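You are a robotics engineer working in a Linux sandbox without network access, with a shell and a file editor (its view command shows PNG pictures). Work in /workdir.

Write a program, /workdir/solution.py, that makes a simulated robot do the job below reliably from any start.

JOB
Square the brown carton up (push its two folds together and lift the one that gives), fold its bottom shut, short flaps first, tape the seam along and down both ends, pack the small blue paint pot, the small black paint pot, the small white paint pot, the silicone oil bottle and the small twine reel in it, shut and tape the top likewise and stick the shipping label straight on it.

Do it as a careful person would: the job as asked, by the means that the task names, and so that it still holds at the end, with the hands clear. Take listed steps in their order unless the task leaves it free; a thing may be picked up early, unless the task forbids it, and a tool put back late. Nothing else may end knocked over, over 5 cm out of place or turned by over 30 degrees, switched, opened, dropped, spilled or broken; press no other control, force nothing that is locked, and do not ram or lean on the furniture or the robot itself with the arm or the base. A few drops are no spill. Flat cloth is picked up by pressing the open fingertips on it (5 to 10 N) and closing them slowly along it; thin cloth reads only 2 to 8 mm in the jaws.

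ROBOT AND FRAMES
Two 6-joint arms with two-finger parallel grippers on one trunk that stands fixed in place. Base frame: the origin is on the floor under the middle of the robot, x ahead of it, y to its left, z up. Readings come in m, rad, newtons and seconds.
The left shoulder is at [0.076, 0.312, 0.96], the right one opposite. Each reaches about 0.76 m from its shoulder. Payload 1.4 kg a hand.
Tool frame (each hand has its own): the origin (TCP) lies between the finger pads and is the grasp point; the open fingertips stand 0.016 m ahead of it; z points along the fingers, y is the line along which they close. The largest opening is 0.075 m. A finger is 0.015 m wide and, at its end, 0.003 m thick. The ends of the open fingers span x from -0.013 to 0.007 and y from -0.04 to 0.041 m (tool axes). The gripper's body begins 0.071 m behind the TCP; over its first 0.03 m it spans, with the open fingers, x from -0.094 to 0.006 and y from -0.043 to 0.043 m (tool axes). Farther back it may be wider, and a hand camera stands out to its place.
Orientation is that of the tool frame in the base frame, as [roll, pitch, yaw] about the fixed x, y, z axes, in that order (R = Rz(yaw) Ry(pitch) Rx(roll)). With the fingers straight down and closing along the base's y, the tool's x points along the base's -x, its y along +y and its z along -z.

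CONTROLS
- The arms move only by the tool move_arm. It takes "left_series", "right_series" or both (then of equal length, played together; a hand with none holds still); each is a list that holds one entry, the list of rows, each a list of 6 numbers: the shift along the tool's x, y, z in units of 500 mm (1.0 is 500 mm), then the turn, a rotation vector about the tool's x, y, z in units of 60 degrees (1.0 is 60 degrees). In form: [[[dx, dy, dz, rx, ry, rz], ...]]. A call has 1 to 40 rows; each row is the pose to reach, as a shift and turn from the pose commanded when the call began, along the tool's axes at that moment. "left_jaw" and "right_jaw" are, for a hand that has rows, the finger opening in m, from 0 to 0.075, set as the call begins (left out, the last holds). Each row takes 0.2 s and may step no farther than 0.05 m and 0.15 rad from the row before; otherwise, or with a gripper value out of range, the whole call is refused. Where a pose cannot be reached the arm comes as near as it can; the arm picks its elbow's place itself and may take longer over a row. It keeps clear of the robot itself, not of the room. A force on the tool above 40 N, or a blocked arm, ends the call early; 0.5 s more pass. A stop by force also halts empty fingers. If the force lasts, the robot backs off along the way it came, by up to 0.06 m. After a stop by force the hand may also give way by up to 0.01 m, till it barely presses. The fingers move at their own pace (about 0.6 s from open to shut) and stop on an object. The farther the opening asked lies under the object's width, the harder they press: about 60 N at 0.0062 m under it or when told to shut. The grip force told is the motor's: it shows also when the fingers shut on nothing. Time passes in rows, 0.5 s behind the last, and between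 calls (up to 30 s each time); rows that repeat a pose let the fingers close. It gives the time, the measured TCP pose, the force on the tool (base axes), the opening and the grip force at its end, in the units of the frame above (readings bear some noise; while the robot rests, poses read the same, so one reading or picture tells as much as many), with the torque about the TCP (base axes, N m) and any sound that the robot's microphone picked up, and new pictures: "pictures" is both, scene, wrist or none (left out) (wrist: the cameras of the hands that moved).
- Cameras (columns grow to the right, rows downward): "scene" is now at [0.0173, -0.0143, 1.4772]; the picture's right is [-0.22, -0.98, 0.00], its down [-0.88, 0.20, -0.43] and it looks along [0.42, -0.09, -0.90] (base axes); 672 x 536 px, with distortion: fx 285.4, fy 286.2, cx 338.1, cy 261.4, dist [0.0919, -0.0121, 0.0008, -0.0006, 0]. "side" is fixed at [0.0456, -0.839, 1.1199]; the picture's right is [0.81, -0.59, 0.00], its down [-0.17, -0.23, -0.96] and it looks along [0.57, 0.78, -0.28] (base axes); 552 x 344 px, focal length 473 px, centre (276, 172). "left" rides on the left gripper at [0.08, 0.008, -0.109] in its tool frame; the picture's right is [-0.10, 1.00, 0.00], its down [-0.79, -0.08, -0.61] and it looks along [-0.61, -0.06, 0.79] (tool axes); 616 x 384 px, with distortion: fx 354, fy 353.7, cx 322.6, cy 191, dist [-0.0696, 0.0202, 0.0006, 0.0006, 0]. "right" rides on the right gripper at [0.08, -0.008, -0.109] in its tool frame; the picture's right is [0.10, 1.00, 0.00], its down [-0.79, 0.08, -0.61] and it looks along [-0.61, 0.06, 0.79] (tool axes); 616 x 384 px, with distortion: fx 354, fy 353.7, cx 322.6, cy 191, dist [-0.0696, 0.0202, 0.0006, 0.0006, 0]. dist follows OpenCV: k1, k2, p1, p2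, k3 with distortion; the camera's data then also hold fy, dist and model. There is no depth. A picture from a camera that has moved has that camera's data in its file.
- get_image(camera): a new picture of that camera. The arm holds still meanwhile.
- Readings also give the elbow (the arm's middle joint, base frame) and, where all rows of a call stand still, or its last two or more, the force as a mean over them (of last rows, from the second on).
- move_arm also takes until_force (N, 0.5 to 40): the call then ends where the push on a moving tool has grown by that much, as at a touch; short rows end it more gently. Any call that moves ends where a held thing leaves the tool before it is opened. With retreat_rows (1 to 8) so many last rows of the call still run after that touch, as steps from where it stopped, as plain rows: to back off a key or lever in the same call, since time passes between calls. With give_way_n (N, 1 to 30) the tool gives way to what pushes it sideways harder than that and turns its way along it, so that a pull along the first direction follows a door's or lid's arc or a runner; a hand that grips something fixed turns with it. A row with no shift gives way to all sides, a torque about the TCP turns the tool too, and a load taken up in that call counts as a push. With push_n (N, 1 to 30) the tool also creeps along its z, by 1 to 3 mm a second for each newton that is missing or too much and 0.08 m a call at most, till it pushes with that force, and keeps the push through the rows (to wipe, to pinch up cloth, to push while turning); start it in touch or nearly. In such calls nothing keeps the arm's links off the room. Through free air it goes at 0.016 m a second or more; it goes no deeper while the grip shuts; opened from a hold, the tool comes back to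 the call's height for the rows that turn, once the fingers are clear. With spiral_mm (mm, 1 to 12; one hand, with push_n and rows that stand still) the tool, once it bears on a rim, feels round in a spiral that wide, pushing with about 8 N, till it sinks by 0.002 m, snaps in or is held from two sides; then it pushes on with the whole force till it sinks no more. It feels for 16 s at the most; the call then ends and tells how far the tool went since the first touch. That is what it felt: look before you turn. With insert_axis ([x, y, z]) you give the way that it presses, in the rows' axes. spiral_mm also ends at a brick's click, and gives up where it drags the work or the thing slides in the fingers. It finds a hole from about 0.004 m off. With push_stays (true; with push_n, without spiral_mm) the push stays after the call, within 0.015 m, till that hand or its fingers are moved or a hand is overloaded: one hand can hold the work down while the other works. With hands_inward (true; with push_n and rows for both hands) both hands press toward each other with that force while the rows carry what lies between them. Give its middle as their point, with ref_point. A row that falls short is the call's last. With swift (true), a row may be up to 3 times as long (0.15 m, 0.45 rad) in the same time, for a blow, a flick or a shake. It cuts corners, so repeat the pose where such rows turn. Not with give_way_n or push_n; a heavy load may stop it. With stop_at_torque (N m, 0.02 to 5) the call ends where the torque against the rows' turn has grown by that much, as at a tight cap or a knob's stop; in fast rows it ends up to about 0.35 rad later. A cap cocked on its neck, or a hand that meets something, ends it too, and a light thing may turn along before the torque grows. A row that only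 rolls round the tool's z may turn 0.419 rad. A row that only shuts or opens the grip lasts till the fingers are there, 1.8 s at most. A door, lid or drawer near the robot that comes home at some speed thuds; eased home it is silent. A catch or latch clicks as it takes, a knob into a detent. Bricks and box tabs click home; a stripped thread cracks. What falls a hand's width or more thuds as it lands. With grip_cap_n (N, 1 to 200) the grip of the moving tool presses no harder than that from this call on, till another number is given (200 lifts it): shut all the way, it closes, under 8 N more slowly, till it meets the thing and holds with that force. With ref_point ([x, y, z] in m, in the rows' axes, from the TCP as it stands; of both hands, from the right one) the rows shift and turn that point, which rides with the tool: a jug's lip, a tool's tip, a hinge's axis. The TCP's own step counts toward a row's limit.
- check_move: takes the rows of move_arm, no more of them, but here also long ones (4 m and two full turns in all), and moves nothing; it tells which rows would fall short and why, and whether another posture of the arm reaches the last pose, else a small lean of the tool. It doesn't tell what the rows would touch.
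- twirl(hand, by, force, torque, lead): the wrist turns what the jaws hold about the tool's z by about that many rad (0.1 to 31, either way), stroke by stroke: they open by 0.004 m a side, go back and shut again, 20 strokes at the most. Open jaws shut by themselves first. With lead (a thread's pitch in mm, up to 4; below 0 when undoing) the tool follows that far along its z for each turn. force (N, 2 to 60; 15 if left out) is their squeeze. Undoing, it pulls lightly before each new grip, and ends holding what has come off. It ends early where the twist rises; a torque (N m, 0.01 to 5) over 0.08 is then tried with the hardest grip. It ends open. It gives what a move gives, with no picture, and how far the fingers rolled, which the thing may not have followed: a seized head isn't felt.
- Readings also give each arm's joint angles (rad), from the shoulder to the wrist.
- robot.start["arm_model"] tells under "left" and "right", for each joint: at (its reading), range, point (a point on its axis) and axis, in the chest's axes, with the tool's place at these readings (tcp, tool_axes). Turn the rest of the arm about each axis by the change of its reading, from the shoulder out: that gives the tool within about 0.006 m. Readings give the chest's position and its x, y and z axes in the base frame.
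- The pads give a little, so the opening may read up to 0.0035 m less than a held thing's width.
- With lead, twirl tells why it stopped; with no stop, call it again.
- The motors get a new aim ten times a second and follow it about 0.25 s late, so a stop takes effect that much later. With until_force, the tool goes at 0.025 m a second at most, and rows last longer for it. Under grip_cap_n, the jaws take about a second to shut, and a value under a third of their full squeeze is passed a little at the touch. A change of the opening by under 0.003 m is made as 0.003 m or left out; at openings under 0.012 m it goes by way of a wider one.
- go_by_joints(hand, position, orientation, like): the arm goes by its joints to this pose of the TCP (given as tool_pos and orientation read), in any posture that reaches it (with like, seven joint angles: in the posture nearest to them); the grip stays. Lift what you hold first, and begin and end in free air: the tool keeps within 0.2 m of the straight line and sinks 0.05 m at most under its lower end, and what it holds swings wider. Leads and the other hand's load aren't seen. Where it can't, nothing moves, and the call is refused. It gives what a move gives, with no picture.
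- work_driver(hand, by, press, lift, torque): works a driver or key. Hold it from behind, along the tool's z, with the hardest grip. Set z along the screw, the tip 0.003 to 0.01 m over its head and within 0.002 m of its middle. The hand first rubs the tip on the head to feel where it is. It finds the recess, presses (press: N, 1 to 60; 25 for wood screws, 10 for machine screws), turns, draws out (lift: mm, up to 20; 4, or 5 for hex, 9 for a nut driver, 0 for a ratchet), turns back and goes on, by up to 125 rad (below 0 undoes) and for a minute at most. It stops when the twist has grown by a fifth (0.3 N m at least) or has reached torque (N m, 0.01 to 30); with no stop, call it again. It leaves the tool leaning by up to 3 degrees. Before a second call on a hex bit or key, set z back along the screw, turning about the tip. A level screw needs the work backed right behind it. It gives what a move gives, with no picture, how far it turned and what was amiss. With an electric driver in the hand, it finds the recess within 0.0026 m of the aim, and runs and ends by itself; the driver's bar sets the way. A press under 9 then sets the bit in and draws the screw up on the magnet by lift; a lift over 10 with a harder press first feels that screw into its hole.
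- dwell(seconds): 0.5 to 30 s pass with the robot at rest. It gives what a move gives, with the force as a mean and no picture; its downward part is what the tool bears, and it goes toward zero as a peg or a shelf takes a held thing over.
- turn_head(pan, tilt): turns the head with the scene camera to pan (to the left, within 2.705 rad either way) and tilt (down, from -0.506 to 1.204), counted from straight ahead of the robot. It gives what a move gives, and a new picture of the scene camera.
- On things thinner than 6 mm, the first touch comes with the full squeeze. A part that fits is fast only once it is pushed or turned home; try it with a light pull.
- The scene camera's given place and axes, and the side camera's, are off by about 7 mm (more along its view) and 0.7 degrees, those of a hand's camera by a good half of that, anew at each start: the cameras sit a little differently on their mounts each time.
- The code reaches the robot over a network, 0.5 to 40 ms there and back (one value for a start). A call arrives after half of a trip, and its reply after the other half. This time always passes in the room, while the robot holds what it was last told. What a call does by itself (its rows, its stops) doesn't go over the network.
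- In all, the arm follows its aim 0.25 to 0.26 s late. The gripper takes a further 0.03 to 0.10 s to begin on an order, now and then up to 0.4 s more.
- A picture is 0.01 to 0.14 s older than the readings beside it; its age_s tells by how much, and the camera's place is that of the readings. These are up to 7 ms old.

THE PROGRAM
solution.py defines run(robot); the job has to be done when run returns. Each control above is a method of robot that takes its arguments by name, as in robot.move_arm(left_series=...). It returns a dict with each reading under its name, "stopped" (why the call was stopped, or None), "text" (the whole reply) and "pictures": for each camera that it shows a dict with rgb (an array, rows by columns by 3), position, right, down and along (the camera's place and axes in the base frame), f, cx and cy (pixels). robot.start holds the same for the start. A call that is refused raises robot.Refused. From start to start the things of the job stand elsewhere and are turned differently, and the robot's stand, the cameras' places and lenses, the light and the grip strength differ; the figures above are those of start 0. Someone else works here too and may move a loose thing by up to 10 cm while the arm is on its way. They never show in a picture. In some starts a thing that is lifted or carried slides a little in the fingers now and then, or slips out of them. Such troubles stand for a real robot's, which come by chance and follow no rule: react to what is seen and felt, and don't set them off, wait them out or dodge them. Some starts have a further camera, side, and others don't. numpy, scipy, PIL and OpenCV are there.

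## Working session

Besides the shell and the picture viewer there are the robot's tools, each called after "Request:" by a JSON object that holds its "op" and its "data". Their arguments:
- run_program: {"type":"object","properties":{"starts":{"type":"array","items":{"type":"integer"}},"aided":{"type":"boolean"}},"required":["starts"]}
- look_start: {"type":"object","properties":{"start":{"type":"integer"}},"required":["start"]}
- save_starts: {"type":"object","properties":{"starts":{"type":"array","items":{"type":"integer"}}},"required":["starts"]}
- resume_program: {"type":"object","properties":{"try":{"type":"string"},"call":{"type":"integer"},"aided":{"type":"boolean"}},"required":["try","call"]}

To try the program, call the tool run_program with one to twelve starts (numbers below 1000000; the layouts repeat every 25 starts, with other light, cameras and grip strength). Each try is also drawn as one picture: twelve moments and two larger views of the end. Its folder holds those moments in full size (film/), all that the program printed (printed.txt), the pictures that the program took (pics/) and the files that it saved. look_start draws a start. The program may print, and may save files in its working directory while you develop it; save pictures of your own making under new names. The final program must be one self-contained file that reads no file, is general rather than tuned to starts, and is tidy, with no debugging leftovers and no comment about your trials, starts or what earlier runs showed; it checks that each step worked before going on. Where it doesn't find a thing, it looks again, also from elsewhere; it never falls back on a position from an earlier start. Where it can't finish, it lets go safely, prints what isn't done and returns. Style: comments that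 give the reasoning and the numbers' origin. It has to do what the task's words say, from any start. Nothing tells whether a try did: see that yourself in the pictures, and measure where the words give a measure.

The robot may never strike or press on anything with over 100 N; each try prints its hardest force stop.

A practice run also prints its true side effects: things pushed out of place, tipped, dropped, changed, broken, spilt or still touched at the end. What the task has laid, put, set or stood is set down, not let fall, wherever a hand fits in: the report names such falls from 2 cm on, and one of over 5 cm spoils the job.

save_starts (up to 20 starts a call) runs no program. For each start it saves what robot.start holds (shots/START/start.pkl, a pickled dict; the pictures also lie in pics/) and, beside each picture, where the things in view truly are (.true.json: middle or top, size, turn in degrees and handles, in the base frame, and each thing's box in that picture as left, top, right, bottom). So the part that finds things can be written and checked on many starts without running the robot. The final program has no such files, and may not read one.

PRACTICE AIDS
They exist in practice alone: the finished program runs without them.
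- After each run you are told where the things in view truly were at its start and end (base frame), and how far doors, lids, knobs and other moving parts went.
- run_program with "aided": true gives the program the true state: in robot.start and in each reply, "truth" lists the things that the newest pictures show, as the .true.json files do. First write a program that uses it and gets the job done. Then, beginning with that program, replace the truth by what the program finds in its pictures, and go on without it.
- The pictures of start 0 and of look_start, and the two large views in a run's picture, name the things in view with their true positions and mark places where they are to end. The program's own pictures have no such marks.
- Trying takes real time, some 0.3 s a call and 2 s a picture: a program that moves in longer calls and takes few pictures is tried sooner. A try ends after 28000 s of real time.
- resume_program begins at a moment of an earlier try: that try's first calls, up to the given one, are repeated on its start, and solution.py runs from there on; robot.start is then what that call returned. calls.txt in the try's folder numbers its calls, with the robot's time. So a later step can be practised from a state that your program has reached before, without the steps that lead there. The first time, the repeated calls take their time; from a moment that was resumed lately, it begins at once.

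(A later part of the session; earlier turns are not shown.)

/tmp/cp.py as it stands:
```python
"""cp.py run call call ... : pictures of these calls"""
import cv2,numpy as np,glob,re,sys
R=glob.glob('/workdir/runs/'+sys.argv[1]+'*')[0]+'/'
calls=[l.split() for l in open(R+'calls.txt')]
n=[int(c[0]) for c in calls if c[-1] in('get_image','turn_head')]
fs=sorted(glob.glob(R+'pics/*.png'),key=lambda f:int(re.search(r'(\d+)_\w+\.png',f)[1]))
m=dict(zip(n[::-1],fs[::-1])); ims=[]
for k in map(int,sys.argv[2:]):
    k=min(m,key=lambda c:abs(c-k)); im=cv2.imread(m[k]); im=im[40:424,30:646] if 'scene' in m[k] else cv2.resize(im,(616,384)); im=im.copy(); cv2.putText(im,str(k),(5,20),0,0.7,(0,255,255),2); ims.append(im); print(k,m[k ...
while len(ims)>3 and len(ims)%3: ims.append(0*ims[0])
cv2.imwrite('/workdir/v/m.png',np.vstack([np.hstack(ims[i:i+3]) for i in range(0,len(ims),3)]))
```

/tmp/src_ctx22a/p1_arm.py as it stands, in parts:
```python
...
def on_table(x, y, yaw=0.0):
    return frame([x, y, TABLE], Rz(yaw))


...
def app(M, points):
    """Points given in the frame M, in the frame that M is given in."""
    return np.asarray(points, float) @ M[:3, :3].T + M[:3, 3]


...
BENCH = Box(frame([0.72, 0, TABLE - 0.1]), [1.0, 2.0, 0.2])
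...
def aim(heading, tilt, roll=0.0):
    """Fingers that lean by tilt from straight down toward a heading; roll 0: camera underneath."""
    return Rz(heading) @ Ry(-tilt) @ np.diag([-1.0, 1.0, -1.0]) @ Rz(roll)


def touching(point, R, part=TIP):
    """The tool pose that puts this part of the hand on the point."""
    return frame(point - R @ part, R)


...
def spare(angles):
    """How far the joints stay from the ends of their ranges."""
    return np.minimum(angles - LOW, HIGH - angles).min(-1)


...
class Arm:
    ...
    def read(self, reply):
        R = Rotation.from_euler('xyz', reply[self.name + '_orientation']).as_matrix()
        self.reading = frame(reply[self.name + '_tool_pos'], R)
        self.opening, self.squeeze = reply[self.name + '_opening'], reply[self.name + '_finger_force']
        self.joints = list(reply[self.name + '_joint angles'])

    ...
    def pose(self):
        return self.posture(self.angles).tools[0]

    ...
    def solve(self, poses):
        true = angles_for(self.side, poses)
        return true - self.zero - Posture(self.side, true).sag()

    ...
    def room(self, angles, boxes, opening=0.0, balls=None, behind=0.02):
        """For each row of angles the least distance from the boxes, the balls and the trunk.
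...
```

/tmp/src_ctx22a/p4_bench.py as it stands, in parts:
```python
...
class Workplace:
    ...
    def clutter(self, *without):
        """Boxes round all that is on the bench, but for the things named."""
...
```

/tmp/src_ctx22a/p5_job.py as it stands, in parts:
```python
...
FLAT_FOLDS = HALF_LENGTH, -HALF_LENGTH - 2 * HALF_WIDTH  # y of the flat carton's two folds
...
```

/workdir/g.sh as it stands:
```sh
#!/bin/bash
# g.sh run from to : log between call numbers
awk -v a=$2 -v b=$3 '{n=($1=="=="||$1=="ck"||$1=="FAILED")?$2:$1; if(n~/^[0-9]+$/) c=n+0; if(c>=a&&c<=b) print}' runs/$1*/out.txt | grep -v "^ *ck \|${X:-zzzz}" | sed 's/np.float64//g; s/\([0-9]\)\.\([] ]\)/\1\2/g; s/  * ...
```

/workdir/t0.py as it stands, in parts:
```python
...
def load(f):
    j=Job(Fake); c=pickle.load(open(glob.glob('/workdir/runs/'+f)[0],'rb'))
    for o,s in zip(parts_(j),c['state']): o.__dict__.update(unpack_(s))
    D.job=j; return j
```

View /workdir/v/m.png

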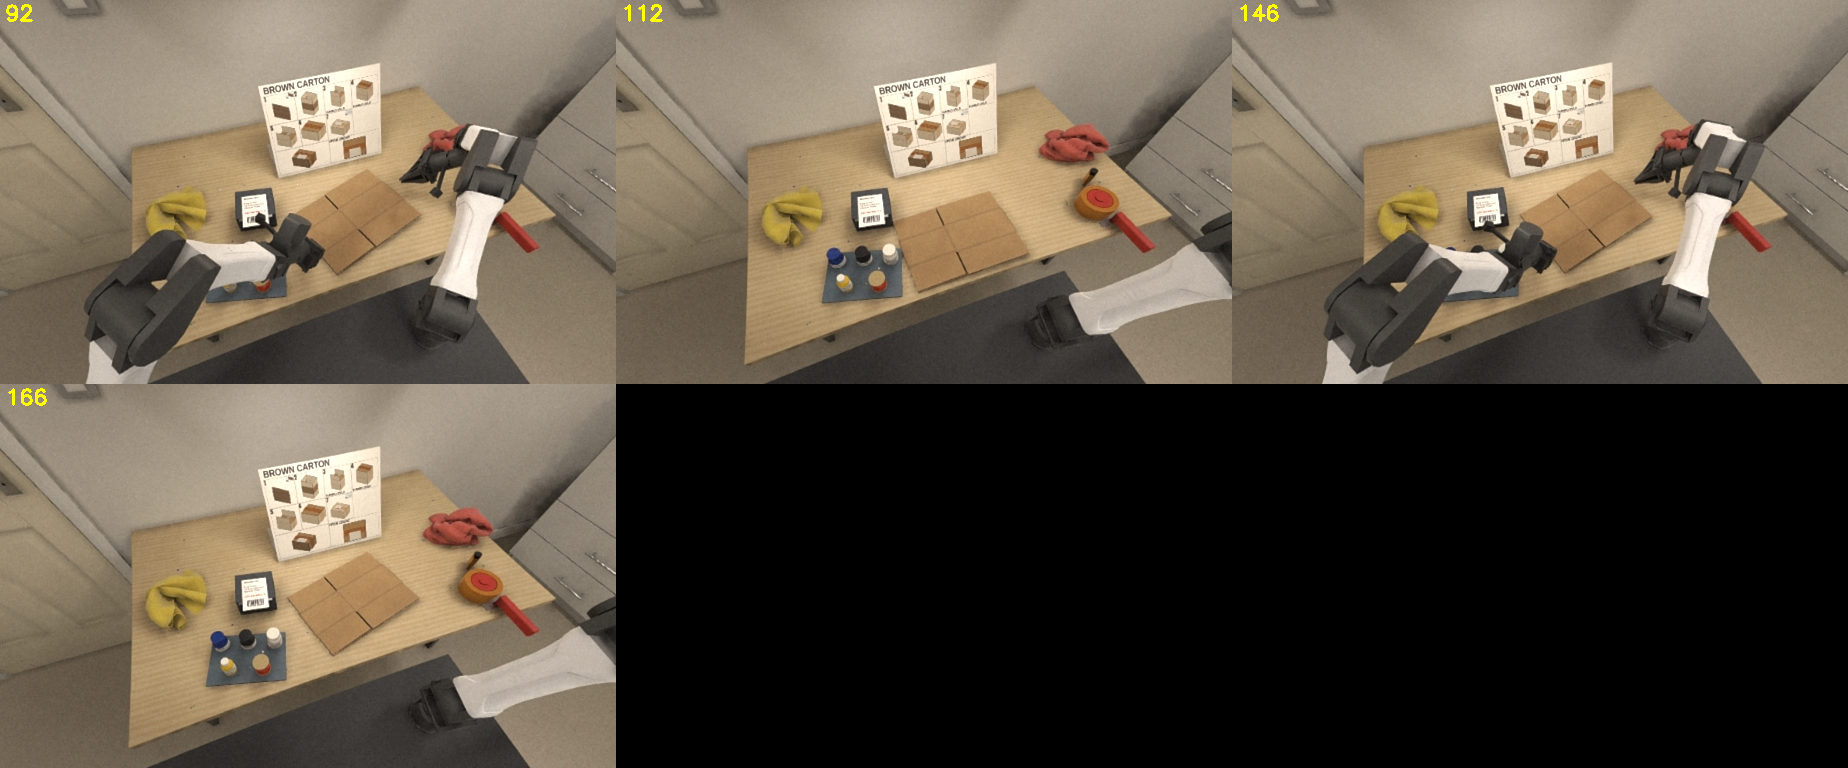

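```bash
cd /workdir && for r in $(ls -d runs/13[3-8]_* ); do grep -q " F4 a0" $r/out.txt || continue; echo "$(basename $r) $(grep -m1 'leans' $r/out.txt | cut -c9-24) $(grep -m5 " F[0-9]* a[0-9]" $r/out.txt | sed 's/\([0-9]\)\.\([] ]\)/\1\2/g; s/  */ /g; s/\[ /[/g; s/o[0-9]* F\[\([-0-9]*\) \([-0-9]*\) \([-0-9]*\)\]/f\2/g; s/^ [0-9]* F[0-9]* a[0-9]*//; s/\([lr]\) \[[-0-9]* /\1[/g' | tr '\n' '|')"; done | cut -c1-230
```

```text
136_start104  (-60, 42, -90)   l[105 3] f3 r[-271 9] f-8| l[108 0] f15 r[-272 7] f-16| l[108 0] f13 r[-268 34] f-14| l[107 1] f8 r[-263 53] f-10| l[111 3] f4 r[-248 100] f-8|
136_start105  (-70, 42, -90)   l[105 0] f4 r[-273 8] f-8| l[108 -2] f14 r[-275 6] f-16| l[108 -2] f14 r[-271 32] f-16| l[107 -0] f8 r[-265 49] f-9| l[108 -0] f3 r[-235 97] f-7|
136_start106  (-80, 42, -90)   l[105 2] f4 r[-271 6] f-10| l[107 -0] f12 r[-272 4] f-13| l[107 -0] f12 r[-268 35] f-16| l[106 1] f8 r[-263 51] f-9| l[106 2] f4 r[-249 102] f-8|
136_start107  (-70, 42, -90)   l[106 1] f6 r[-274 10] f-8| l[108 -1] f13 r[-276 9] f-17| l[108 -1] f15 r[-273 34] f-16| l[107 1] f9 r[-267 50] f-10| l[108 1] f4 r[-239 99] f-7|
136_start108  (-80, 42, -90)   l[104 0] f4 r[-270 6] f-7| l[107 -1] f14 r[-270 4] f-14| l[107 -1] f14 r[-266 35] f-16| l[107 -0] f8 r[-261 51] f-9| l[108 1] f3 r[-249 99] f-11|
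136_start112  (-60, 42, -90)   l[107 0] f5 r[-270 5] f-10| l[108 -1] f13 r[-272 2] f-16| l[108 -1] f14 r[-267 34] f-14| l[108 -0] f9 r[-262 52] f-7| l[111 0] f4 r[-230 98] f-6|
136_start113  (-80, 42, -90)   l[104 -1] f5 r[-271 5] f-9| l[105 -3] f14 r[-272 4] f-16| l[107 -2] f14 r[-267 33] f-15| l[107 -1] f8 r[-261 52] f-8| l[110 -0] f3 r[-245 99] f-8|
136_start114  (-80, 36, -90)   l[108 1] f5 r[-273 10] f-8| l[111 -1] f12 r[-274 8] f-17| l[111 -1] f14 r[-269 38] f-14| l[110 0] f8 r[-264 51] f-8| l[109 1] f3 r[-236 101] f-6|
136_start115  (-80, 42, -90)   l[102 1] f3 r[-273 9] f-8| l[104 -0] f12 r[-274 7] f-16| l[105 -0] f13 r[-270 35] f-16| l[107 0] f8 r[-262 52] f-10| l[109 -0] f2 r[-232 98] f-8|
136_start116  (-80, 42, -90)   l[101 3] f2 r[-271 7] f-9| l[103 1] f13 r[-272 6] f-14| l[103 1] f13 r[-268 34] f-14| l[104 2] f6 r[-261 52] f-8| l[107 3] f3 r[-245 101] f-8|
136_start121  (-80, 42, -90)   l[104 -1] f3 r[-267 6] f-8| l[106 -4] f12 r[-267 4] f-18| l[107 -4] f14 r[-263 34] f-13| l[107 -2] f8 r[-258 50] f-8| l[108 -1] f2 r[-245 100] f-9|
136_start122  (-80, 42, -90)   l[107 -1] f4 r[-275 9] f-7| l[108 -3] f14 r[-276 9] f-17| l[109 -3] f14 r[-273 35] f-16| l[111 -1] f7 r[-263 56] f-11| l[112 -0] f4 r[-234 100] f-5|
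138_start127  (-60, 54, 90) -  l[107 2] f5 r[-276 12] f-8| l[110 1] f14 r[-276 8] f-15| l[111 0] f12 r[-272 38] f-14| l[111 1] f9 r[-264 59] f-9| l[116 3] f4 r[-247 106] f-6|
138_start128  (-80, 42, 90) -  l[97 9] f-0 r[-262 5] f-7| l[55 47] f0 r[-206 5] f-6| l[55 48] f0 r[-190 33] f-3| l[74 28] f-1 r[-200 55] f2| l[93 10] f-1 r[-204 98] f-2|
138_start129  (-70, 42, -90)   l[109 -0] f5 r[-272 7] f-10| l[111 -1] f13 r[-273 3] f-17| l[111 -1] f12 r[-271 33] f-15| l[110 -1] f8 r[-264 52] f-11| l[112 -0] f3 r[-234 101] f-7|
138_start134  (-80, 42, 90) -  l[104 2] f4 r[-272 8] f-9| l[108 -0] f13 r[-274 8] f-16| l[109 -0] f15 r[-270 37] f-15| l[108 2] f8 r[-262 53] f-10| l[109 3] f4 r[-248 104] f-9|
138_start138  (-80, 42, -90)   l[103 0] f4 r[-268 3] f-9| l[106 -2] f13 r[-268 2] f-14| l[107 -2] f14 r[-264 33] f-16| l[106 -0] f8 r[-259 49] f-9| l[108 -0] f4 r[-246 98] f-8|
138_start141  (-80, 42, -90)   l[104 5] f4 r[-268 5] f-6| l[105 2] f13 r[-270 4] f-16| l[105 2] f14 r[-265 33] f-15| l[105 4] f7 r[-259 52] f-10| l[109 4] f4 r[-243 100] f-7|
138_start142  (-70, 42, -90)   l[109 -3] f7 r[-271 4] f-8| l[110 -4] f13 r[-272 2] f-16| l[110 -4] f12 r[-267 36] f-14| l[110 -3] f7 r[-260 54] f-8| l[112 -3] f4 r[-230 102] f-7|
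138_start144  (-60, 42, -90)   l[108 3] f6 r[-271 3] f-8| l[109 2] f13 r[-273 2] f-14| l[109 2] f11 r[-267 38] f-14| l[108 3] f5 r[-258 56] f-7| l[109 3] f3 r[-229 101] f-4|
138_start145  (-80, 36, -90)   l[104 2] f7 r[-275 6] f-9| l[106 0] f12 r[-278 6] f-14| l[107 -0] f12 r[-274 37] f-13| l[107 1] f7 r[-265 51] f-8| l[109 1] f2 r[-233 100] f-5|
138_start146  (-80, 42, -90)   l[101 2] f4 r[-271 9] f-10| l[103 1] f14 r[-272 7] f-14| l[104 1] f14 r[-268 32] f-16| l[104 2] f8 r[-262 52] f-9| l[106 2] f5 r[-249 99] f-7|
138_start148  (-70, 48, -90)   l[109 3] f5 r[-272 8] f-7| l[110 2] f15 r[-274 8] f-16| l[110 2] f14 r[-269 43] f-15| l[111 3] f9 r[-260 58] f-8| l[111 4] f6 r[-231 104] f-4|
138_start149  (-60, 42, -90)   l[108 -1] f6 r[-272 9] f-8| l[109 -2] f13 r[-273 7] f-16| l[110 -2] f13 r[-270 35] f-16| l[111 -2] f9 r[-263 53] f-11| l[121 -1] f6 r[-243 98] f-7|
```

```bash
cd /workdir && cat t0.py; sed -n '/def clutter/,/def park/p' src/p4_bench.py; sed -n '/def feeder_box/,/^    def [a-z]/p' src/p4_bench.py | head -20; W=200 ./g.sh 138_start129 225 303
```

```text
import sys,pickle,numpy as np,glob
S={'__name__':'sol'}; exec(compile(open('/workdir/solution.py').read(),'solution.py','exec'),S); globals().update({k:v for k,v in S.items() if k[0]!='_'}); unpack_=S['unpack_']
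class Fake:
    class Refused(Exception): pass
    start=pickle.load(open('/workdir/shots/0/start.pkl','rb'))
def load(f):
    j=Job(Fake); c=pickle.load(open(glob.glob('/workdir/runs/'+f)[0],'rb'))
    for o,s in zip(parts_(j),c['state']): o.__dict__.update(unpack_(s))
    D.job=j; return j
    def clutter(self, *without):
        """Boxes round all that is on the bench, but for the things named."""
        if self.edge is None:
            return [LYING_THINGS, block(on_table(BACK + 0.2, -0.15), 0.4, 0.8, BACK_HEIGHT)]
        boxes = {'back': block(on_table(max(BACK, self.edge + 0.44) + 0.2, -0.15), 0.4, 0.8, BACK_HEIGHT),
                 'feeder': self.feeder_box()}
        if self.carton is not None:
            boxes['carton'] = self.carton.box()
        else:
            corners = np.concatenate([plate.corners() for plate in lying_plates(frame(), self.square, self.far_flaps)])
            low, high = corners.min(0), corners.max(0)
            boxes['carton'] = Box(self.lying @ frame((low + high) / 2), high - low)
        if self.grip is None:
            boxes['handle'] = Box(self.gun, [0.12, 0.022, 0.03])
            boxes['gun'] = Box(self.gun @ frame([0.16, 0.018, 0]), [0.17, 0.125, 2 * GUN_HEIGHT])
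        for item, pose in self.items.items():
            boxes[item] = block(pose, item.width, item.width, item.height)
        return [box for name, box in boxes.items() if name not in without]

    def park(self, *arms):
    def feeder_box(self):
        return Box(self.feeder @ frame([0.015, 0, -LABEL_HEIGHT / 2]), [0.145, 0.12, LABEL_HEIGHT])

    def clutter(self, *without):
 228 128 r [-32 -97 140] o75 F[0 1 3]
 lost 233 ['right'] 
 lost 235 ['right'] 
 237 pinched 2.5 r [-36 -100 139] o11 F[-1 0 -1]
 240 out r [-38 -99 274] o60 F[-2 -1 -1]
 242 C [0.453 -0.242] 10 [88 2 95 -8 95] 0.91 0.89 0.7 e 
 243 C [0.453 -0.242] 10 [88 -2 95 -8 95] 0.95 0.90 0.7 e 
 way 2 (45, 90, -0.08) [0.155 0.149]
 244 C [0.453 -0.242] 10 [88 -2 95 -8 95] 0.95 0.90 0.7 e 
 246 C [0.453 -0.242] 10 [88 -2 95 -8 95] 0.95 0.91 0.6 e [-11 -20] bb=-9 fb=-1 lb=98 rb=100 lw=88
 lost 251 ['right'] 
 lost 253 ['right'] 
 lost 255 ['right'] 
 lost 257 ['right'] 
 lost 259 ['right'] 
 261 bent 1.4 r [39 -75 210] o9 F[1 1 3]
 262 C [0.445 -0.235] 7 [89 -2 95 45 95] 0.94 0.90 0.7 e [-5 -22] bb=38 fb=-1 lb=98 rb=100
 273 half l [-41 34 238] o0 F[-3 -1 6] r [53 -81 207] o9 F[1 3 4]
 274 SURE carton [0.444 -0.234] 4 [89 30 95 45 95] 0.72 0.56 2.0 e [-17 -20] bb=40 fb=34 lb=98 rb=100 lw=92
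 274 SURE carton [0.444 -0.234] 4 [89 30 95 45 95] 0.71 0.56 2.0 e [-17 -20] bb=40 fb=34 lb=98 rb=100 lw=92
 heard 281 thud
 282 UNSURE carton [0.578 -0.335] 13 [89 30 95 45 95] 0.20 0.07 1.8 e 
 284 UNSURE carton [0.582 -0.324] 12 [89 30 95 45 95] 0.20 0.07 1.9 e 
 286 UNSURE carton [0.573 -0.337] 11 [89 30 95 45 95] 0.18 0.07 2.2 e 
 294 down l [-29 43 177] o0 F[1 0 1]
 298 UNSURE carton [0.444 -0.234] 4 [89 50 95 45 95] 0.00 -0.00 10.0 e 
 298 UNSURE carton [0.58 -0.334] 12 [89 50 95 45 95] 0.20 0.07 2.0 e 
 299 UNSURE carton [0.58 -0.334] 12 [89 50 95 45 95] 0.21 0.07 2.0 e 
 301 UNSURE carton [0.582 -0.324] 12 [89 50 95 45 95] 0.19 0.07 1.9 e 
 303 UNSURE carton [0.574 -0.339] 13 [89 50 95 45 95] 0.19 0.07 2.0 e 
Could not fold the bottom flaps: the carton is not to be seen.
FAILED 303 ['fold_flaps:2087', 'fold_near_flap:2064', 'locate_carton:1297', 'track:1269', 'find:1255']
```

```bash
cd /workdir && cat > /tmp/a.py <<'E'
exec(open('t0.py').read()); j=load('138_start128/ck0057.pkl')
flat=on_table(0.426,-0.256,17); arm=j.left
bs=j.clutter('carton')
print(len(bs), [ (b.pose[:3,3].round(3), b.half.round(3)) if hasattr(b,'half') else b.__dict__ for b in bs])
for lean in ((-80,42,90),(-70,48,90),(-70,42,90),(-80,42,-90),(-60,42,-90),(-60,54,90),(-70,30,90),(-50,42,90)):
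    P=touching(app(flat,[0,FLAT_FOLDS[0]+0.011,0]),flat[:3,:3]@aim(*lean)); q=arm.solve([P])
    print(lean,spare(q).round(2),[round(arm.room(q,[b],0,behind=0)[0]*1000) for b in bs], round(arm.room(q,[BENCH],0,behind=0)[0]*1000), np.degrees(q).round())
E
python /tmp/a.py
```

```text
Traceback (most recent call last):
  File "/tmp/a.py", line 4, in <module>
    print(len(bs), [ (b.pose[:3,3].round(3), b.half.round(3)) if hasattr(b,'half') else b.__dict__ for b in bs])
                      ^^^^^^
AttributeError: 'Box' object has no attribute 'pose'
```

```bash
cd /workdir && sed -i '4d' /tmp/a.py && python /tmp/a.py; sed -n '/def pinch_flap/,/def hold_right_flap/p' src/p5_job.py; sed -n 270,284p runs/138_start129/calls.txt
```

```text
(-80, 42, 90) [0.43] [70, 39, 70, 70, 70, 36, 5, 70, 51] 18 [[ 55.  49. 106. -19.  82. -93.]]
(-70, 48, 90) [0.6] [59, 56, 59, 59, 59, 15, 2, 59, 49] 15 [[ 58.  51. 109. -30.  91. -84.]]
(-70, 42, 90) [0.6] [60, 53, 60, 60, 60, 28, 10, 60, 56] 17 [[ 58.  50. 104. -18.  90. -84.]]
(-80, 42, -90) [0.68] [94, 10, 94, 94, 94, 35, -12, 87, 51] 17 [[ 45.  52. 100. -15.  75.  79.]]
(-60, 42, -90) [0.35] [88, 32, 88, 88, 88, 33, -16, 88, 38] 17 [[ 50.  49. 106. -19.  92.  98.]]
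(-60, 54, 90) [0.73] [32, 32, 32, 32, 32, 6, 6, 32, 19] 12 [[ 61.  54. 109. -38. 102. -76.]]
(-70, 30, 90) [0.61] [63, 49, 63, 63, 63, 53, 21, 63, 63] 22 [[ 57.  52.  90.   6.  89. -83.]]
(-50, 42, 90) [0.94] [47, 47, 47, 47, 47, 33, 10, 47, 35] 17 [[ 62.  54.  94.  -8. 106. -64.]]
    def pinch_flap(self, side):
        """Pinch an upright flap with slanting fingers, which bends it in by 45 degrees.

        A mere push would slide the carton. Returns the hand's pose for any angle of the flap.
        """
        arm, carton = self.right, self.carton

        def pinching(way, angle, hand=None):
            slant, roll, place = way
            return frame(app(carton.flap(side, angle), [0, place, FLAP - 0.015]),
                         carton.flap(side, hand or angle)[:3, :3] @ Rx(slant) @ aim(0, 0, roll))

        def poses(way):
            astride = pinching(way, carton.flaps[side] + 14, 45)
            return [moved(astride, UP * 0.07), astride, pinching(way, 45), pinching(way, 75 if side == FAR else 45)]

        # The far flap is taken from the right, clear of the near flap and of the left hand.
        ways = (itertools.product((35, 40, 45, 50), [90], [-0.08]) if side == FAR else
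                itertools.product(range(-40, 41, 10), (-90, 90), np.arange(-3, 4) * 0.01))
        plates = carton.plates(carton.pose, carton.square, *carton.flaps)
        way = arm.choose(ways, poses, [] if side == FAR else plates[:3 * side + 1] + plates[3 * side + 2:], 0.06,
                         cost=lambda way: -way[0] / 1000 if side == FAR else abs(way[0]) / 1000 + abs(way[2]) / 2)[0]
        if VERBOSE: print('   way', side, way, np.round(arm.chosen, 3))  #dev
        self.approach(self.locate_carton, lambda: arm.travel(poses(way)[0], self.clutter(), 0.07))
        over, astride, bent, _ = poses(way)
        arm.lead([blend(over, astride, 0.6), astride], 4)
        for share, jaw in ((0.4, 0.04), (0.8, 0.02), (1, 0.004)):
            arm.lead([blend(astride, bent, share)], 4, jaw=jaw)
        trace(f'bent {arm.squeeze}', carton.pose)  #dev
        carton.flaps[side] = 45
        return lambda angle, hand=None: pinching(way, angle, hand)

    def release_flap(self, side, pinching, rest):
        """Let a pinched flap spring back to its rest, and draw the fingers off it without a touch."""
        arm, loose = self.right, pinching(rest, 45)
        arm.go(pinching(45), step=0.012)
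        arm.grip(0.03)
        arm.go(loose, jaw=0.03 + (45 - min(rest, 45)) * 0.0017, step=0.01)
        out = moved(loose, 0.05 * self.carton.flap(side, 40)[:3, 2])
        arm.go(out, moved(out, UP * 0.05), step=0.02)
        trace('left', self.carton.pose)  #dev
        self.carton.flaps[side] = rest

    def start_flap(self, side):
        """Bend a short flap in so far that it can be pressed down from above."""
        if self.carton.flaps[side] < 12:
            if side == LEFT and self.carton.rim == UPRIGHT or self.misses:
                self.spread_near_flap()
            self.release_flap(side, self.pinch_flap(side), STARTED)
            # On its way in between the long flaps it has pulled the carton halfway square.
            self.carton.square = (self.carton.square + 90) / 2

    def crease_flap(self, side):
        """Fold a short flap on down into the carton, so far that it springs back only to shut."""
        arm, carton, k = self.right, self.carton, 1 if side == LEFT else -1

        def shape(angle):
            # On its way down between the long walls the flap pulls the carton square.
            return Standing(carton.pose, carton.rim, np.interp(angle, [10, 110], [carton.square, 88]))

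        def pressing(angle):
            lean = np.interp(angle, [56, 110], [35, 0])
            R = shape(angle).flap(side)[:3, :3] @ Rz(-90 * k) @ Rx(lean * k) @ aim(0, 10)
            return shape(angle).folding(side, angle, R, 0.033 * k, edges=OPEN_EDGE * [1, k, 1])

        self.start_flap(side)
        angles = carton.way_down(side, 56)
        self.hover_over(arm, lambda: pressing(angles[0]), 0.075)
        arm.lead([moved(pressing(angles[0]), UP * 0.012), *map(pressing, angles)], 9)
        trace('56', carton.pose)  #dev
        if arm.pose[2, 3] > pressing(56)[2, 3] + 0.022:
            carton.flaps[side] = 0
            raise Trouble('a flap does not bend')
        arm.lead([pressing(angle) for angle in range(64, 129, 8)], 12)
        trace('128', carton.pose)  #dev
        # The other finger comes down outside the wall. 11 mm between them make 170 degrees.
        astride = touching(app(shape(128).flap(side), [-0.008, 0.033 * k, -0.036]), pressing(128)[:3, :3])
        for share in (0.25, 0.5, 0.75, 1):
            arm.lead([blend(pressing(128), astride, share)], 12, jaw=0.075 - 0.05 * share)
        arm.grip(0.011)
        caught = arm.squeeze > 0.7  # the crease pushes back with 2 N
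        trace(f'pinched {arm.squeeze}', carton.pose)  #dev
        arm.grip(0.04)
        arm.go(moved(arm.pose, UP * 0.02), jaw=0.06, step=0.01)
        arm.go(moved(arm.pose, UP * 0.12), step=0.02)
        trace('out', carton.pose)  #dev
        if not caught:
            raise Trouble('the flap has slipped past the fingers')
        carton.flaps[side], carton.square = 95, 88

    def fold(self, arm, side, poses_of):
        """Push a flap down through poses that lie 8 degrees apart, and hold it there."""
        carton, poses = self.carton, poses_of()
        arm.lead([moved(poses[0], UP * 0.012), *poses[:-7]], 10)
        trace('half', carton.pose)  #dev
        # Up to here the push is mostly sideways, and the carton may have slid by 15 mm.
        carton.flaps[side] = max(carton.flaps[side], 30)
        self.locate_carton(True, free=[])
        arm.lead(poses_of()[-7:], 12)
        trace('down', carton.pose)  #dev
        if app(arm.pose, TIP)[2] > carton.point(0, 0, 0.024)[2]:
            raise Trouble('a flap does not go down')
        carton.flaps[side] = 90

    def hold_right_flap(self):
270 439.6 s move_arm
271 440.4 s move_arm
272 441.3 s move_arm
273 442.2 s move_arm
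274 442.3 s get_image
275 445.1 s move_arm
276 452.2 s move_arm
277 453.1 s move_arm
278 453.9 s move_arm
279 454.6 s move_arm
280 455.4 s move_arm
281 459.1 s move_arm
282 459.1 s get_image
283 461.9 s turn_head
284 462.0 s get_image
```

```bash
cd /workdir && python /tmp/cp.py 138_start129 246 262 274 282
```

```text
246 /workdir/runs/138_start129/pics/272_scene.png
262 /workdir/runs/138_start129/pics/288_scene.png
274 /workdir/runs/138_start129/pics/300_scene.png
282 /workdir/runs/138_start129/pics/308_scene.png
```

View /workdir/v/m.png

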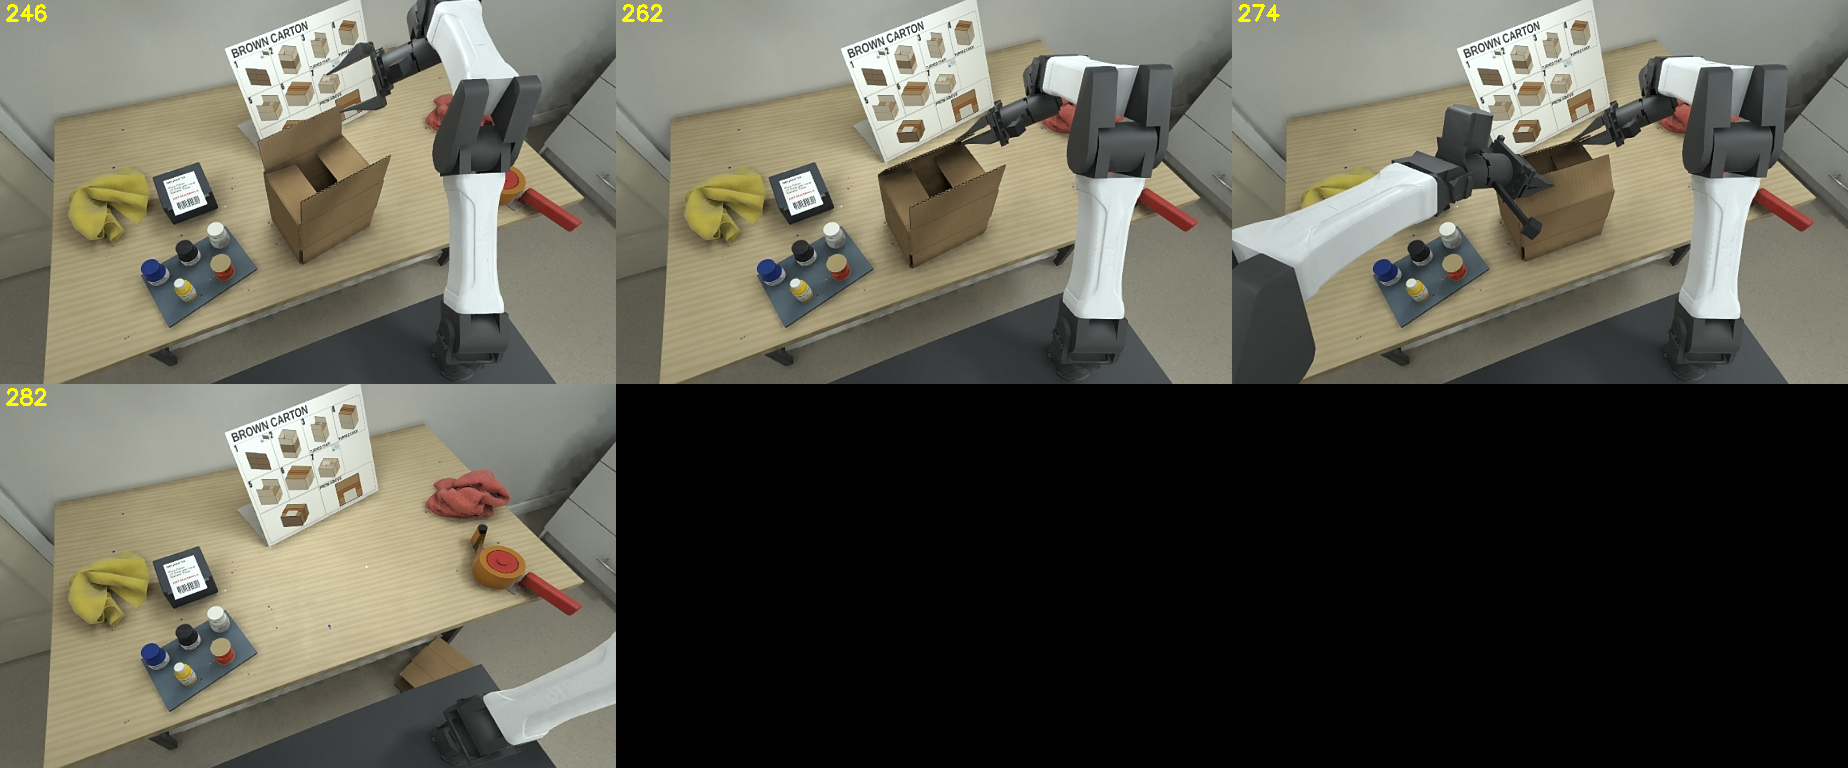

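```bash
cd /workdir && sed -n '/def park/,$p' src/p4_bench.py
```

```text
    def park(self, *arms):
        """Move hands out of the head camera's view."""
        for arm in arms or self.rig.arms:
            if apart(arm.pose, PARKED[arm.name]) > 0.06:
                arm.travel(PARKED[arm.name], self.clutter())

    def find(self, what, model, middle, reach, turns=(0,), shape=(), slack=(), picture=None, free=None):
        """Search round one or more poses; if that fails, again with the free hands parked and the head turned."""
        def pictures():
            yield picture or self.eye.scene()
            self.park(*(self.rig.arms if free is None else free))
            for head in (HEAD, *OTHER_HEADS):
                yield self.eye.scene(head)

        sightings = []
        for each in pictures():
            seen = max((search(each, model, pose, reach, turns, shape, slack)
                        for pose in np.reshape(middle, (-1, 4, 4))), key=lambda seen: seen.merit)
            check(what, seen, each, model)  #dev
            if seen.clear:
                return seen
            sightings += [seen] * seen.sure
        if not sightings:
            raise Trouble(f'the {what} is not to be seen')
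        return max(sightings, key=lambda seen: seen.share)

    def track(self, what, model, pose, turns=(0,), shape=(), slack=(), hand=None, picture=None, free=None):
        """Measure a thing where it was last, with a hand's camera if one is given, or else search."""
        near = self.eye.take(hand.name) if hand else picture or self.eye.scene()
        seen = measure([near], model, pose, shape, slack)
        if hand and not seen.clear:
            # At the end of its reach a hand lies up to 20 mm from where it is thought to be.
            seen = search(near, model, pose, (0.03, 0.03), (0,), shape, slack)
        check(what, seen, near, model)  #dev
        if seen.clear:
            return seen
        # Someone else may have moved it by 0.1 m.
        return self.find(what, model, pose, (0.14, 0.14), turns, shape, slack, None if hand else near, free)

    def approach(self, locate, hover):
        """Bring the hands near a thing, and again if it has moved meanwhile or they had to leave."""
        pose = locate(False)
        for _ in range(3):
            hover()
            hands = [arm.pose for arm in self.rig.arms]
            before, pose = pose, locate(True)
            if apart(pose, before) < 0.012 and np.linalg.norm(turn_between(pose, before)) < 0.15:
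                if any(apart(arm.pose, hand) > 0.02 for arm, hand in zip(self.rig.arms, hands)):
                    hover()
                return
        raise Trouble('it does not stay in its place')

    def lying_model(self, pose, square):
        return card(lying_plates(pose, square, self.far_flaps))

    def locate_lying(self, near=False):
        seen = self.track('carton', self.lying_model, self.lying, range(-30, 31, 10), [self.square],
                          [0.1 if self.square < 3 else 8])
        self.lying, self.square = seen.pose, seen.shape[0]
        return self.lying

    def locate_carton(self, near=False, free=None):
        """With a hand near it, less of the carton is seen, so its shape is then taken as known."""
        carton, picture = self.carton, self.eye.scene()
        for _ in range(2):
            seen = self.track('carton', carton.model, carton.pose, range(-75, 91, 15), [carton.square, *carton.flaps],
                              [1] * 5 if near else [5, 6, 6, 6, 6], picture=picture, free=free)
            carton.pose, carton.square, carton.flaps, picture = seen.pose, seen.shape[0], seen.shape[1:], seen.pictures[0]
            expected, carton.flaps = carton.flaps, carton.raised_flaps(picture)
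            if (carton.flaps == expected).all():
                break
            print('   OPEN', carton.flaps.round())  #dev
        return carton.pose

    def locate_item(self, item, hand=None, picture=None):
        seen = self.track(item.name, item.model, self.items[item], hand=hand, picture=picture)
        # Whether it stands on the mat or beside it makes 4 mm in its measured place.
        foot = ground(seen.pictures[0], *seen.pose[:2, 3])[0]
        if abs(foot[2, 3] - seen.pose[2, 3]) > MAT / 2:
            foot[:3, 3] = measure(seen.pictures, item.model, foot).pose[:3, 3]
        self.items[item] = foot
        return foot

    def look_at_end(self):
        """A picture of the standing carton's right end and top, from the right hand's camera."""
        arm, carton = self.right, self.carton
        # The camera sees this place, in tool axes, from 0.3 m and just clear of the fingertips.
        in_view = np.array([-0.05, 0, 0.16])
        poses = [touching(carton.point(0, -HALF_LENGTH, -0.03), carton.aim(heading, tilt), in_view)
                 for heading in (80, 70, 60, 50) for tilt in (38, 30, 22)]
        arm.travel(arm.choose(poses, lambda pose: [pose], self.clutter())[0], self.clutter(), 0.075)
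        picture = self.eye.take('right')
        self.park(arm)
        return picture

    def tape_on_end(self, picture):
        """Places (x, z from the bench) in a 4 mm grid on the right end wall that show tape."""
        grid = cuboid(np.arange(-0.1, 0.1, 0.004), [-HALF_LENGTH - CARD / 2], np.arange(0, self.carton.rim - 0.004, 0.004))
        taped = grid[picture.at(picture.layer('tape'), picture.project(app(self.carton.pose, grid))) > 0.5]
        keep(picture, self.carton.model(self.carton.pose, 90, *self.carton.flaps), 'end'); print('   end', len(taped), *((taped.min(0), taped.max(0), np.median(taped, axis=0)) if len(taped) else ()))  #dev
        return taped[:, ::2]

    def see_flaps(self):
        """From above, a half-raised long flap hides in the carton's outline; from the end it shows."""
        carton = self.carton
        self.locate_carton()
        pictures = [self.eye.scene(), self.look_at_end()]

        def agreement(side, angle):
            # Of angles that the pictures cannot tell apart, the one that was expected wins.
            return sum((picture.layer('card') - 0.5)[carton.outline(picture, side, angle) & ~picture.hidden].sum()
                       for picture in pictures) - abs(angle - carton.flaps[side])

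        for side in 2 * carton.in_view():
            carton.flaps[side] = max([carton.flaps[side], *range(0, 91, 6)], key=lambda angle: agreement(side, angle))
        print('   flaps', carton.flaps.round(), flaps()); [keep(p, carton.model(carton.pose, carton.square, *carton.flaps), 'flaps') for p in pictures]  #dev

    def see_which_way_up(self):
        """With its bottom taped it has one outline whichever way up it is; the tape on its end tells."""
        if self.carton is None:
            self.carton = Standing(self.lying @ frame([-FLAP / 2, 0, 0]), UPRIGHT, 90.0)
        self.carton = Standing(self.carton.pose, BOTTOM_UP, 90.0)
        self.carton.flaps = SHUT.copy()
        self.park()
        pose = self.find('carton', self.carton.model, self.carton.pose, (0.15, 0.15), range(-75, 91, 15),
                         [90, *SHUT], [3] * 5).pose
        self.carton.pose = pose
        taped = self.tape_on_end(self.look_at_end())
        if len(taped) < 30:
            raise Trouble("no tape is seen on the carton's end")
        x, z = np.median(taped, axis=0)
        if z < 0.05:
            self.carton = Standing(pose, UPRIGHT, 90.0)
        elif z < 0.11 and x > 0:
            self.carton, self.lying, self.square = None, pose @ frame([FLAP / 2, 0, 0]), 90.0
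        elif z < 0.11:
            raise Trouble('the carton lies with its opening away from the hands')

    def see_open_carton(self):
        """While all its flaps are open it may lie, flat or squared to any degree, or stand."""
        picture, standing = self.eye.scene(), Standing(self.lying, BOTTOM_UP, 85.0)
        lying = max((search(picture, self.lying_model, self.lying, (0.14, 0.14), range(-30, 31, 15), [square], [8])
                     for square in (2, 25, 50, 75, 100)), key=lambda seen: seen.merit)
        upright = search(picture, standing.model, self.lying @ frame([0.05, 0, 0]),
                         (0.16, 0.14), range(-30, 31, 15), [85, *OPEN], [8] * 5)
        check('carton', lying, picture, self.lying_model); print('   upright', round(upright.merit, 2), round(lying.merit, 2))  #dev
        if not (lying.sure or upright.sure):
            raise Trouble('the carton is not to be seen')
        if upright.merit > lying.merit:
            self.carton, standing.pose, standing.square = standing, upright.pose, upright.shape[0]
        else:
            self.lying, self.square = lying.pose, max(lying.shape[0], 2)

    def survey(self):
        """Calibrate on the flat carton, then find everything else."""
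        self.park()
        flat = self.find('flat carton', flat_carton, on_table(0.45, -0.18), (0.2, 0.2), range(-40, 41, 10)).pose
        scenes, views = [self.eye.scene()], []
        flat = measure(scenes, flat_carton, flat).pose
        for arm in self.rig.arms:
            outline = app(flat, RING * [0.14, 0.2, 0] + [0, -HALF_WIDTH, 0])
            for angles in self.eye.viewpoints(arm, outline, self.clutter()):
                arm.travel(arm.posture(angles).tools[0], self.clutter(), jaw=0)
                picture = self.eye.take(arm.name)
                views.append((arm, arm.angles, picture))
            self.park(arm)
        scenes.append(self.eye.scene())
        again = measure(scenes[1:], flat_carton, flat)
        if not again.sure or apart(again.pose, flat) > 0.003:
            raise Trouble('the carton was moved during the calibration')
        self.lying = self.eye.calibrate(flat, scenes, views)
        picture = self.eye.scene()
        self.gun = self.gun_home = self.find('tape gun', gun, frame([0.44, -0.56, TABLE + GUN_HEIGHT]),
                                             (0.2, 0.24), range(-40, 41, 10), picture=picture).pose
        self.feeder = self.find('label', feeder, frame([0.6, 0.1, TABLE + LABEL_HEIGHT]), (0.2, 0.3),
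                                range(-30, 31, 15), picture=picture).pose
        self.items = {item: self.find(item.name, item.model, frame([0.44, 0.12, TABLE + MAT]), (0.24, 0.32),
                                      picture=picture).pose for item in ITEMS}
        self.edge = bench_edge(picture)

    def locate_gun(self):
        """If it has fallen, it is anywhere on the right of the bench, and in any of its attitudes."""
        seen, middle = measure([self.eye.scene()], gun, self.gun), frame([0.4, -0.56, TABLE + GUN_HEIGHT])
        if not (seen.clear and seen.share > 0.75):
            seen = self.find('tape gun', gun, middle @ GUN_ATTITUDES, (0.24, 0.4), range(0, 360, 20))
        check('tape gun', seen, seen.pictures[0], gun)  #dev
        self.gun = seen.pose

    def take_gun(self, grip, free=None, force=FULL_GRIP):
        arm = self.right

        def locate(near):
            self.gun = self.track('tape gun', gun, self.gun, range(-30, 31, 10), hand=near and arm, free=free).pose
            return self.gun

        def hover():
            arm.travel(moved(self.gun @ grip, UP * 0.07), self.clutter(), jaw=0.06)

        self.approach(locate, hover)
        pose = self.gun @ grip
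        arm.lead([moved(pose, UP * z) for z in (0.045, 0.025, 0.01, 0, 0)], step=0.012)
        if not HANDLE[0] < arm.grip(0, force) < HANDLE[1]:
            raise Trouble("the fingers missed the gun's handle")
        self.hold_gun(grip)
        trace_gun('grip')  #dev
        arm.go(moved(pose, UP * 0.02), moved(pose, UP * 0.1), step=0.02)
        trace_gun('lifted')  #dev
        self.feel_gun()

    def hold_gun(self, grip):
        self.grip = grip
        self.right.load = Load(np.c_[app(inv(grip), GUN_BALLS[:, :3]), GUN_BALLS[:, 3]], GUN_WEIGHT,
                               app(inv(grip), GUN_MIDDLE))

    def feel_gun(self):
        if self.right.opening < HANDLE[0]:
            raise Trouble('the gun has slipped out of the fingers')

    def see_gun_in_hand(self):
        """Correct the grip by how the held gun is seen; it can slide and turn between the pads.

        The head sees the arm's own error too. Returns a grip that makes up for that, for use near here.
        """
        pictures = [self.eye.scene(), self.eye.take('right')]
        tool, (head, hand) = self.right.pose, [picture.pose for picture in pictures]
        shifts = cuboid(*[np.arange(-0.012, 0.013, 0.003)] * 2, [0])

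        def held(grip):
            return gun(tool @ inv(grip))

        def fitted(grip):
            pictures[0].pose = head
            shift = pictures[0].best_shift(held(grip), shifts)[0]
            pictures[0].pose = moved(head, -shift)
            # The pads' normal is the tool's y, so it slides along x and z and turns about y.
            x, _, share = fit(pictures, lambda x: held(grip @ twist(x[:6])),
                              [0.008, 0.001, 0.004, 0.015, 0.06, 0.015, 0.004, 0.004, 0.004],
                              (0.016, 0.01, 0.006, 0.004), lambda x: [moved(head, -shift - x[6:]), hand])
            print('   droop', np.degrees(turn_between(self.grip, grip)).round(), 'arm', ((shift + x[6:]) * 1000).round()); check_held(x[:6], share, pictures, tool @ inv(grip @ twist(x[:6])), tool @ inv(self.grip))  #dev
            return share, grip @ twist(x[:6]), shift + x[6:]

        # Its weight turns it by 2.5 degrees in the pads. Another angle has to fit clearly better.
        best = max((self.grip @ frame(R=Ry(droop)) for droop in range(-24, 25, 4)),
                   key=lambda grip: pictures[0].best_shift(held(grip), shifts)[1]
                   + pictures[1].best_shift(held(grip), ZERO[None])[1])
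        usual, other = fitted(self.grip @ frame([0, 0, 0.002], Ry(2.5))), fitted(best)
        share, grip, shift = other if other[0] > usual[0] + 0.06 else usual
        if share < 0.4:
            raise Trouble('the gun is not as expected in the hand')
        self.hold_gun(grip)
        return grip @ inv(moved(tool, shift)) @ tool

    def put_gun(self, place):
        arm, pose = self.right, place @ self.grip
        arm.travel(moved(pose, UP * 0.09), self.clutter())
        self.feel_gun()
        arm.lead([moved(pose, UP * 0.04), moved(pose, UP * 0.012)])
        # With the weight no longer allowed for, the soft arm lets the gun down on the bench.
        arm.load, self.grip, self.gun = Load(), None, place
        arm.go(pose, step=0.01)
        arm.grip(0.06)
        clear = pose @ frame([0, 0, -0.04])
        arm.go(clear, moved(clear, UP * 0.05))

    def rest_for_gun(self):
        """A bare place, as far to the right as can be, at which both grips reach the gun."""
        plain = self.right.choose(PLAIN_GRIPS, lambda grip: [moved(self.gun_home @ grip, UP * z) for z in (0, 0.07)])[0]
        picture, grips = self.eye.scene(), (plain, WORKING_GRIP)
        bare = np.maximum(picture.layer('bench'), picture.draw([points for points, _ in gun(self.gun)]) > 0)
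        head = np.r_[RING * 0.06 + ROLL, RING[::2] * 0.03 + ROLLER, RING[::2] * 0.03 + [0.19, -0.01, 0]]
        places = [frame([x, y, TABLE + GUN_HEIGHT], Rz(yaw)) for x, y, yaw
                  in itertools.product(np.arange(0.22, 0.43, 0.02), np.arange(-0.77, -0.52, 0.02), range(0, 46, 5))]

        def cost(place):
            taken = 1 - picture.at(bare, picture.project(app(place, head - UP * GUN_HEIGHT))).mean()
            return 2 * taken + 0.7 * app(place, ROLL)[1]

        # The gun rests on its roll, which has to be well on the bench.
        return self.right.choose([place for place in places if app(place, ROLL)[0] > self.edge + 0.065],
                                 lambda place: [moved(place @ grip, UP * z) for grip in grips for z in (0, 0.07)],
                                 cost=cost)[0]
```

```bash
cd /workdir && W=200 ./g.sh 138_start134 341 400; W=200 ./g.sh 138_start148 932 990; python /tmp/cp.py 138_start134 372 376 380; cp v/m.png v/m1.png; python /tmp/cp.py 138_start148 962 965 969
```

```text
 341 bar r [67 -52 195] o0 F[3 0 8]
 343 C [0.46 -0.221] 1 [89 78 96 78 95] 0.99 0.63 1.0 e [5 4] bb=73 fb=72 lb=96 rb=98 lw=88
 351 held 39 l [1 67 192] o44 F[2 -0 11] r [48 -54 180] o0 F[0 1 6]
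 354 C [0.462 -0.222] 2 [89 90 90 90 90] 1.00 0.80 0.7 e [5 4] bb=90 fb=90 lb=96 rb=98 ft=2 lw=88
 355 see tape gun [0.234 -0.77] 5 0.99 0.82 1.2 e 
 357 see tape gun [0.227 -0.77] 5 0.97 0.75 0.5 e [2 2 0] 0 
 heard 365 thud
 lost 365 ['right'] 
Could not tape the first half of the bottom seam: a move ended early: stopped in row 29 (right hand): the held thing left the tool; the commanded pose is now the measured one.
FAILED 365 ['tape_half:2167', 'travel:463', 'play:517']
 373 C [0.462 -0.228] 3 [89 90 90 87 90] 0.94 0.91 0.6 e 
 flaps [54 90 54 90] bb=53 fb=53 lb=96 rb=98
 379 UNSURE tape gun [0.638 -0.753] 80 0.71 0.75 7.6 e 
 380 UNSURE tape gun [0.638 -0.753] 80 0.71 0.76 7.7 e 
 382 UNSURE tape gun [0.638 -0.754] 80 0.71 0.77 7.6 e 
 384 UNSURE tape gun [0.634 -0.754] 79 0.71 0.77 7.3 e 
Could not tape the first half of the bottom seam: the tape gun is not to be seen.
FAILED 384 ['tape_half:2159', 'move_gun:1735', 'locate_gun:1416', 'find:1255']
 388 C [0.462 -0.227] 3 [88 55 90 52 90] 1.00 0.93 0.6 e 
 flaps [55 90 52 90] bb=53 fb=53 lb=96 rb=98
 394 UNSURE tape gun [0.638 -0.753] 80 0.71 0.76 7.6 e 
 395 UNSURE tape gun [0.638 -0.753] 80 0.71 0.75 7.4 e 
 397 UNSURE tape gun [0.639 -0.754] 80 0.71 0.77 7.6 e 
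 399 UNSURE tape gun [0.634 -0.754] 79 0.70 0.77 6.8 e 
Could not tape the first half of the bottom seam: the tape gun is not to be seen.
FAILED 399 ['tape_half:2159', 'move_gun:1735', 'locate_gun:1416', 'find:1255']
 SHORT 402 left hand out of reach, approached as far as the arm can row 4 (row 4: joint 4 at its end (1 is at the shoulder); short by 0.015 m and 0.017 rad)
 932 C [0.451 -0.223] 177 [94 84 83 91 87] 1.00 0.84 0.6 e 
== 932 t1552 (1278s) tape the second half of the top seam
 933 see tape gun [0.285 -0.729] 5 0.99 0.86 1.2 e [8 -4 0] 0 
 934 C [0.451 -0.224] -3 [93 86 84 91 87] 1.00 0.83 0.6 e 
 936 C [0.45 -0.223] -2 [93 86 84 91 87] 0.98 0.74 0.6 e [4 1] bb=90 lb=90 bt=90 ft=90 lt=90 rt=99 lw=88
 943 held 39 l [3 62 118] o44 F[0 2 11]
 944 C [0.45 -0.223] -3 [93 90 90 90 90] 0.99 0.73 0.7 e [4 1] fb=90 lb=90 bt=90 ft=90 lt=90 rt=99 lw=88
 945 see tape gun [0.285 -0.729] 5 0.99 0.86 1.2 e 
 947 see tape gun [0.279 -0.727] 5 0.88 0.83 0.3 e [2 -2 0] 0 
 lost 955 ['right'] 
 DEV 955 right 384mm 176deg [0.76 -1.07 1.14 -1.38 -0.05 -1.98] 32 STOP
Could not tape the second half of the top seam: a move ended early: stopped in row 1 (right hand): the held thing left the tool; the commanded pose is now the measured one.
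FAILED 955 ['tape_half:2167', 'travel:463', 'play:517']
 962 C [0.451 -0.224] -3 [94 91 87 89 90] 1.00 0.84 0.5 e 
 flaps [91 87 89 90] bb=90 rb=94 bt=90 ft=90 lt=90 rt=99
 968 UNSURE tape gun [0.28 -0.788] 18 0.73 0.76 5.9 e [16 -20 0] 7 
 969 UNSURE tape gun [0.28 -0.788] 18 0.73 0.76 5.9 e [16 -20 0] 7 
 971 UNSURE tape gun [0.392 -0.854] 100 1.00 0.73 8.0 e [128 -86 0] 89 
 973 UNSURE tape gun [0.266 -0.758] 4 0.83 0.75 5.4 e [2 10 0] -7 
Could not tape the second half of the top seam: the tape gun is not to be seen.
FAILED 973 ['tape_half:2159', 'move_gun:1735', 'locate_gun:1416', 'find:1255']
 977 C [0.451 -0.223] -3 [94 92 86 88 90] 1.00 0.83 0.6 e 
 flaps [92 86 88 90] bb=90 rb=94 bt=90 ft=90 lt=90 rt=99
 983 UNSURE tape gun [0.28 -0.788] 18 0.73 0.76 5.9 e [16 -20 0] 7 
 984 UNSURE tape gun [0.279 -0.787] 18 0.74 0.76 5.8 e [15 -19 0] 7 
 986 UNSURE tape gun [0.39 -0.854] 99 1.00 0.72 8.0 e [126 -86 0] 88 
 988 UNSURE tape gun [0.266 -0.761] 5 0.86 0.78 4.8 e [2 7 0] -6 
Could not tape the second half of the top seam: the tape gun is not to be seen.
FAILED 988 ['tape_half:2159', 'move_gun:1735', 'locate_gun:1416', 'find:1255']
373 /workdir/runs/138_start134/pics/399_scene.png
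376 /workdir/runs/138_start134/pics/402_right.png
380 /workdir/runs/138_start134/pics/406_scene.png
962 /workdir/runs/138_start148/pics/990_scene.png
965 /workdir/runs/138_start148/pics/993_right.png
969 /workdir/runs/138_start148/pics/997_scene.png
```

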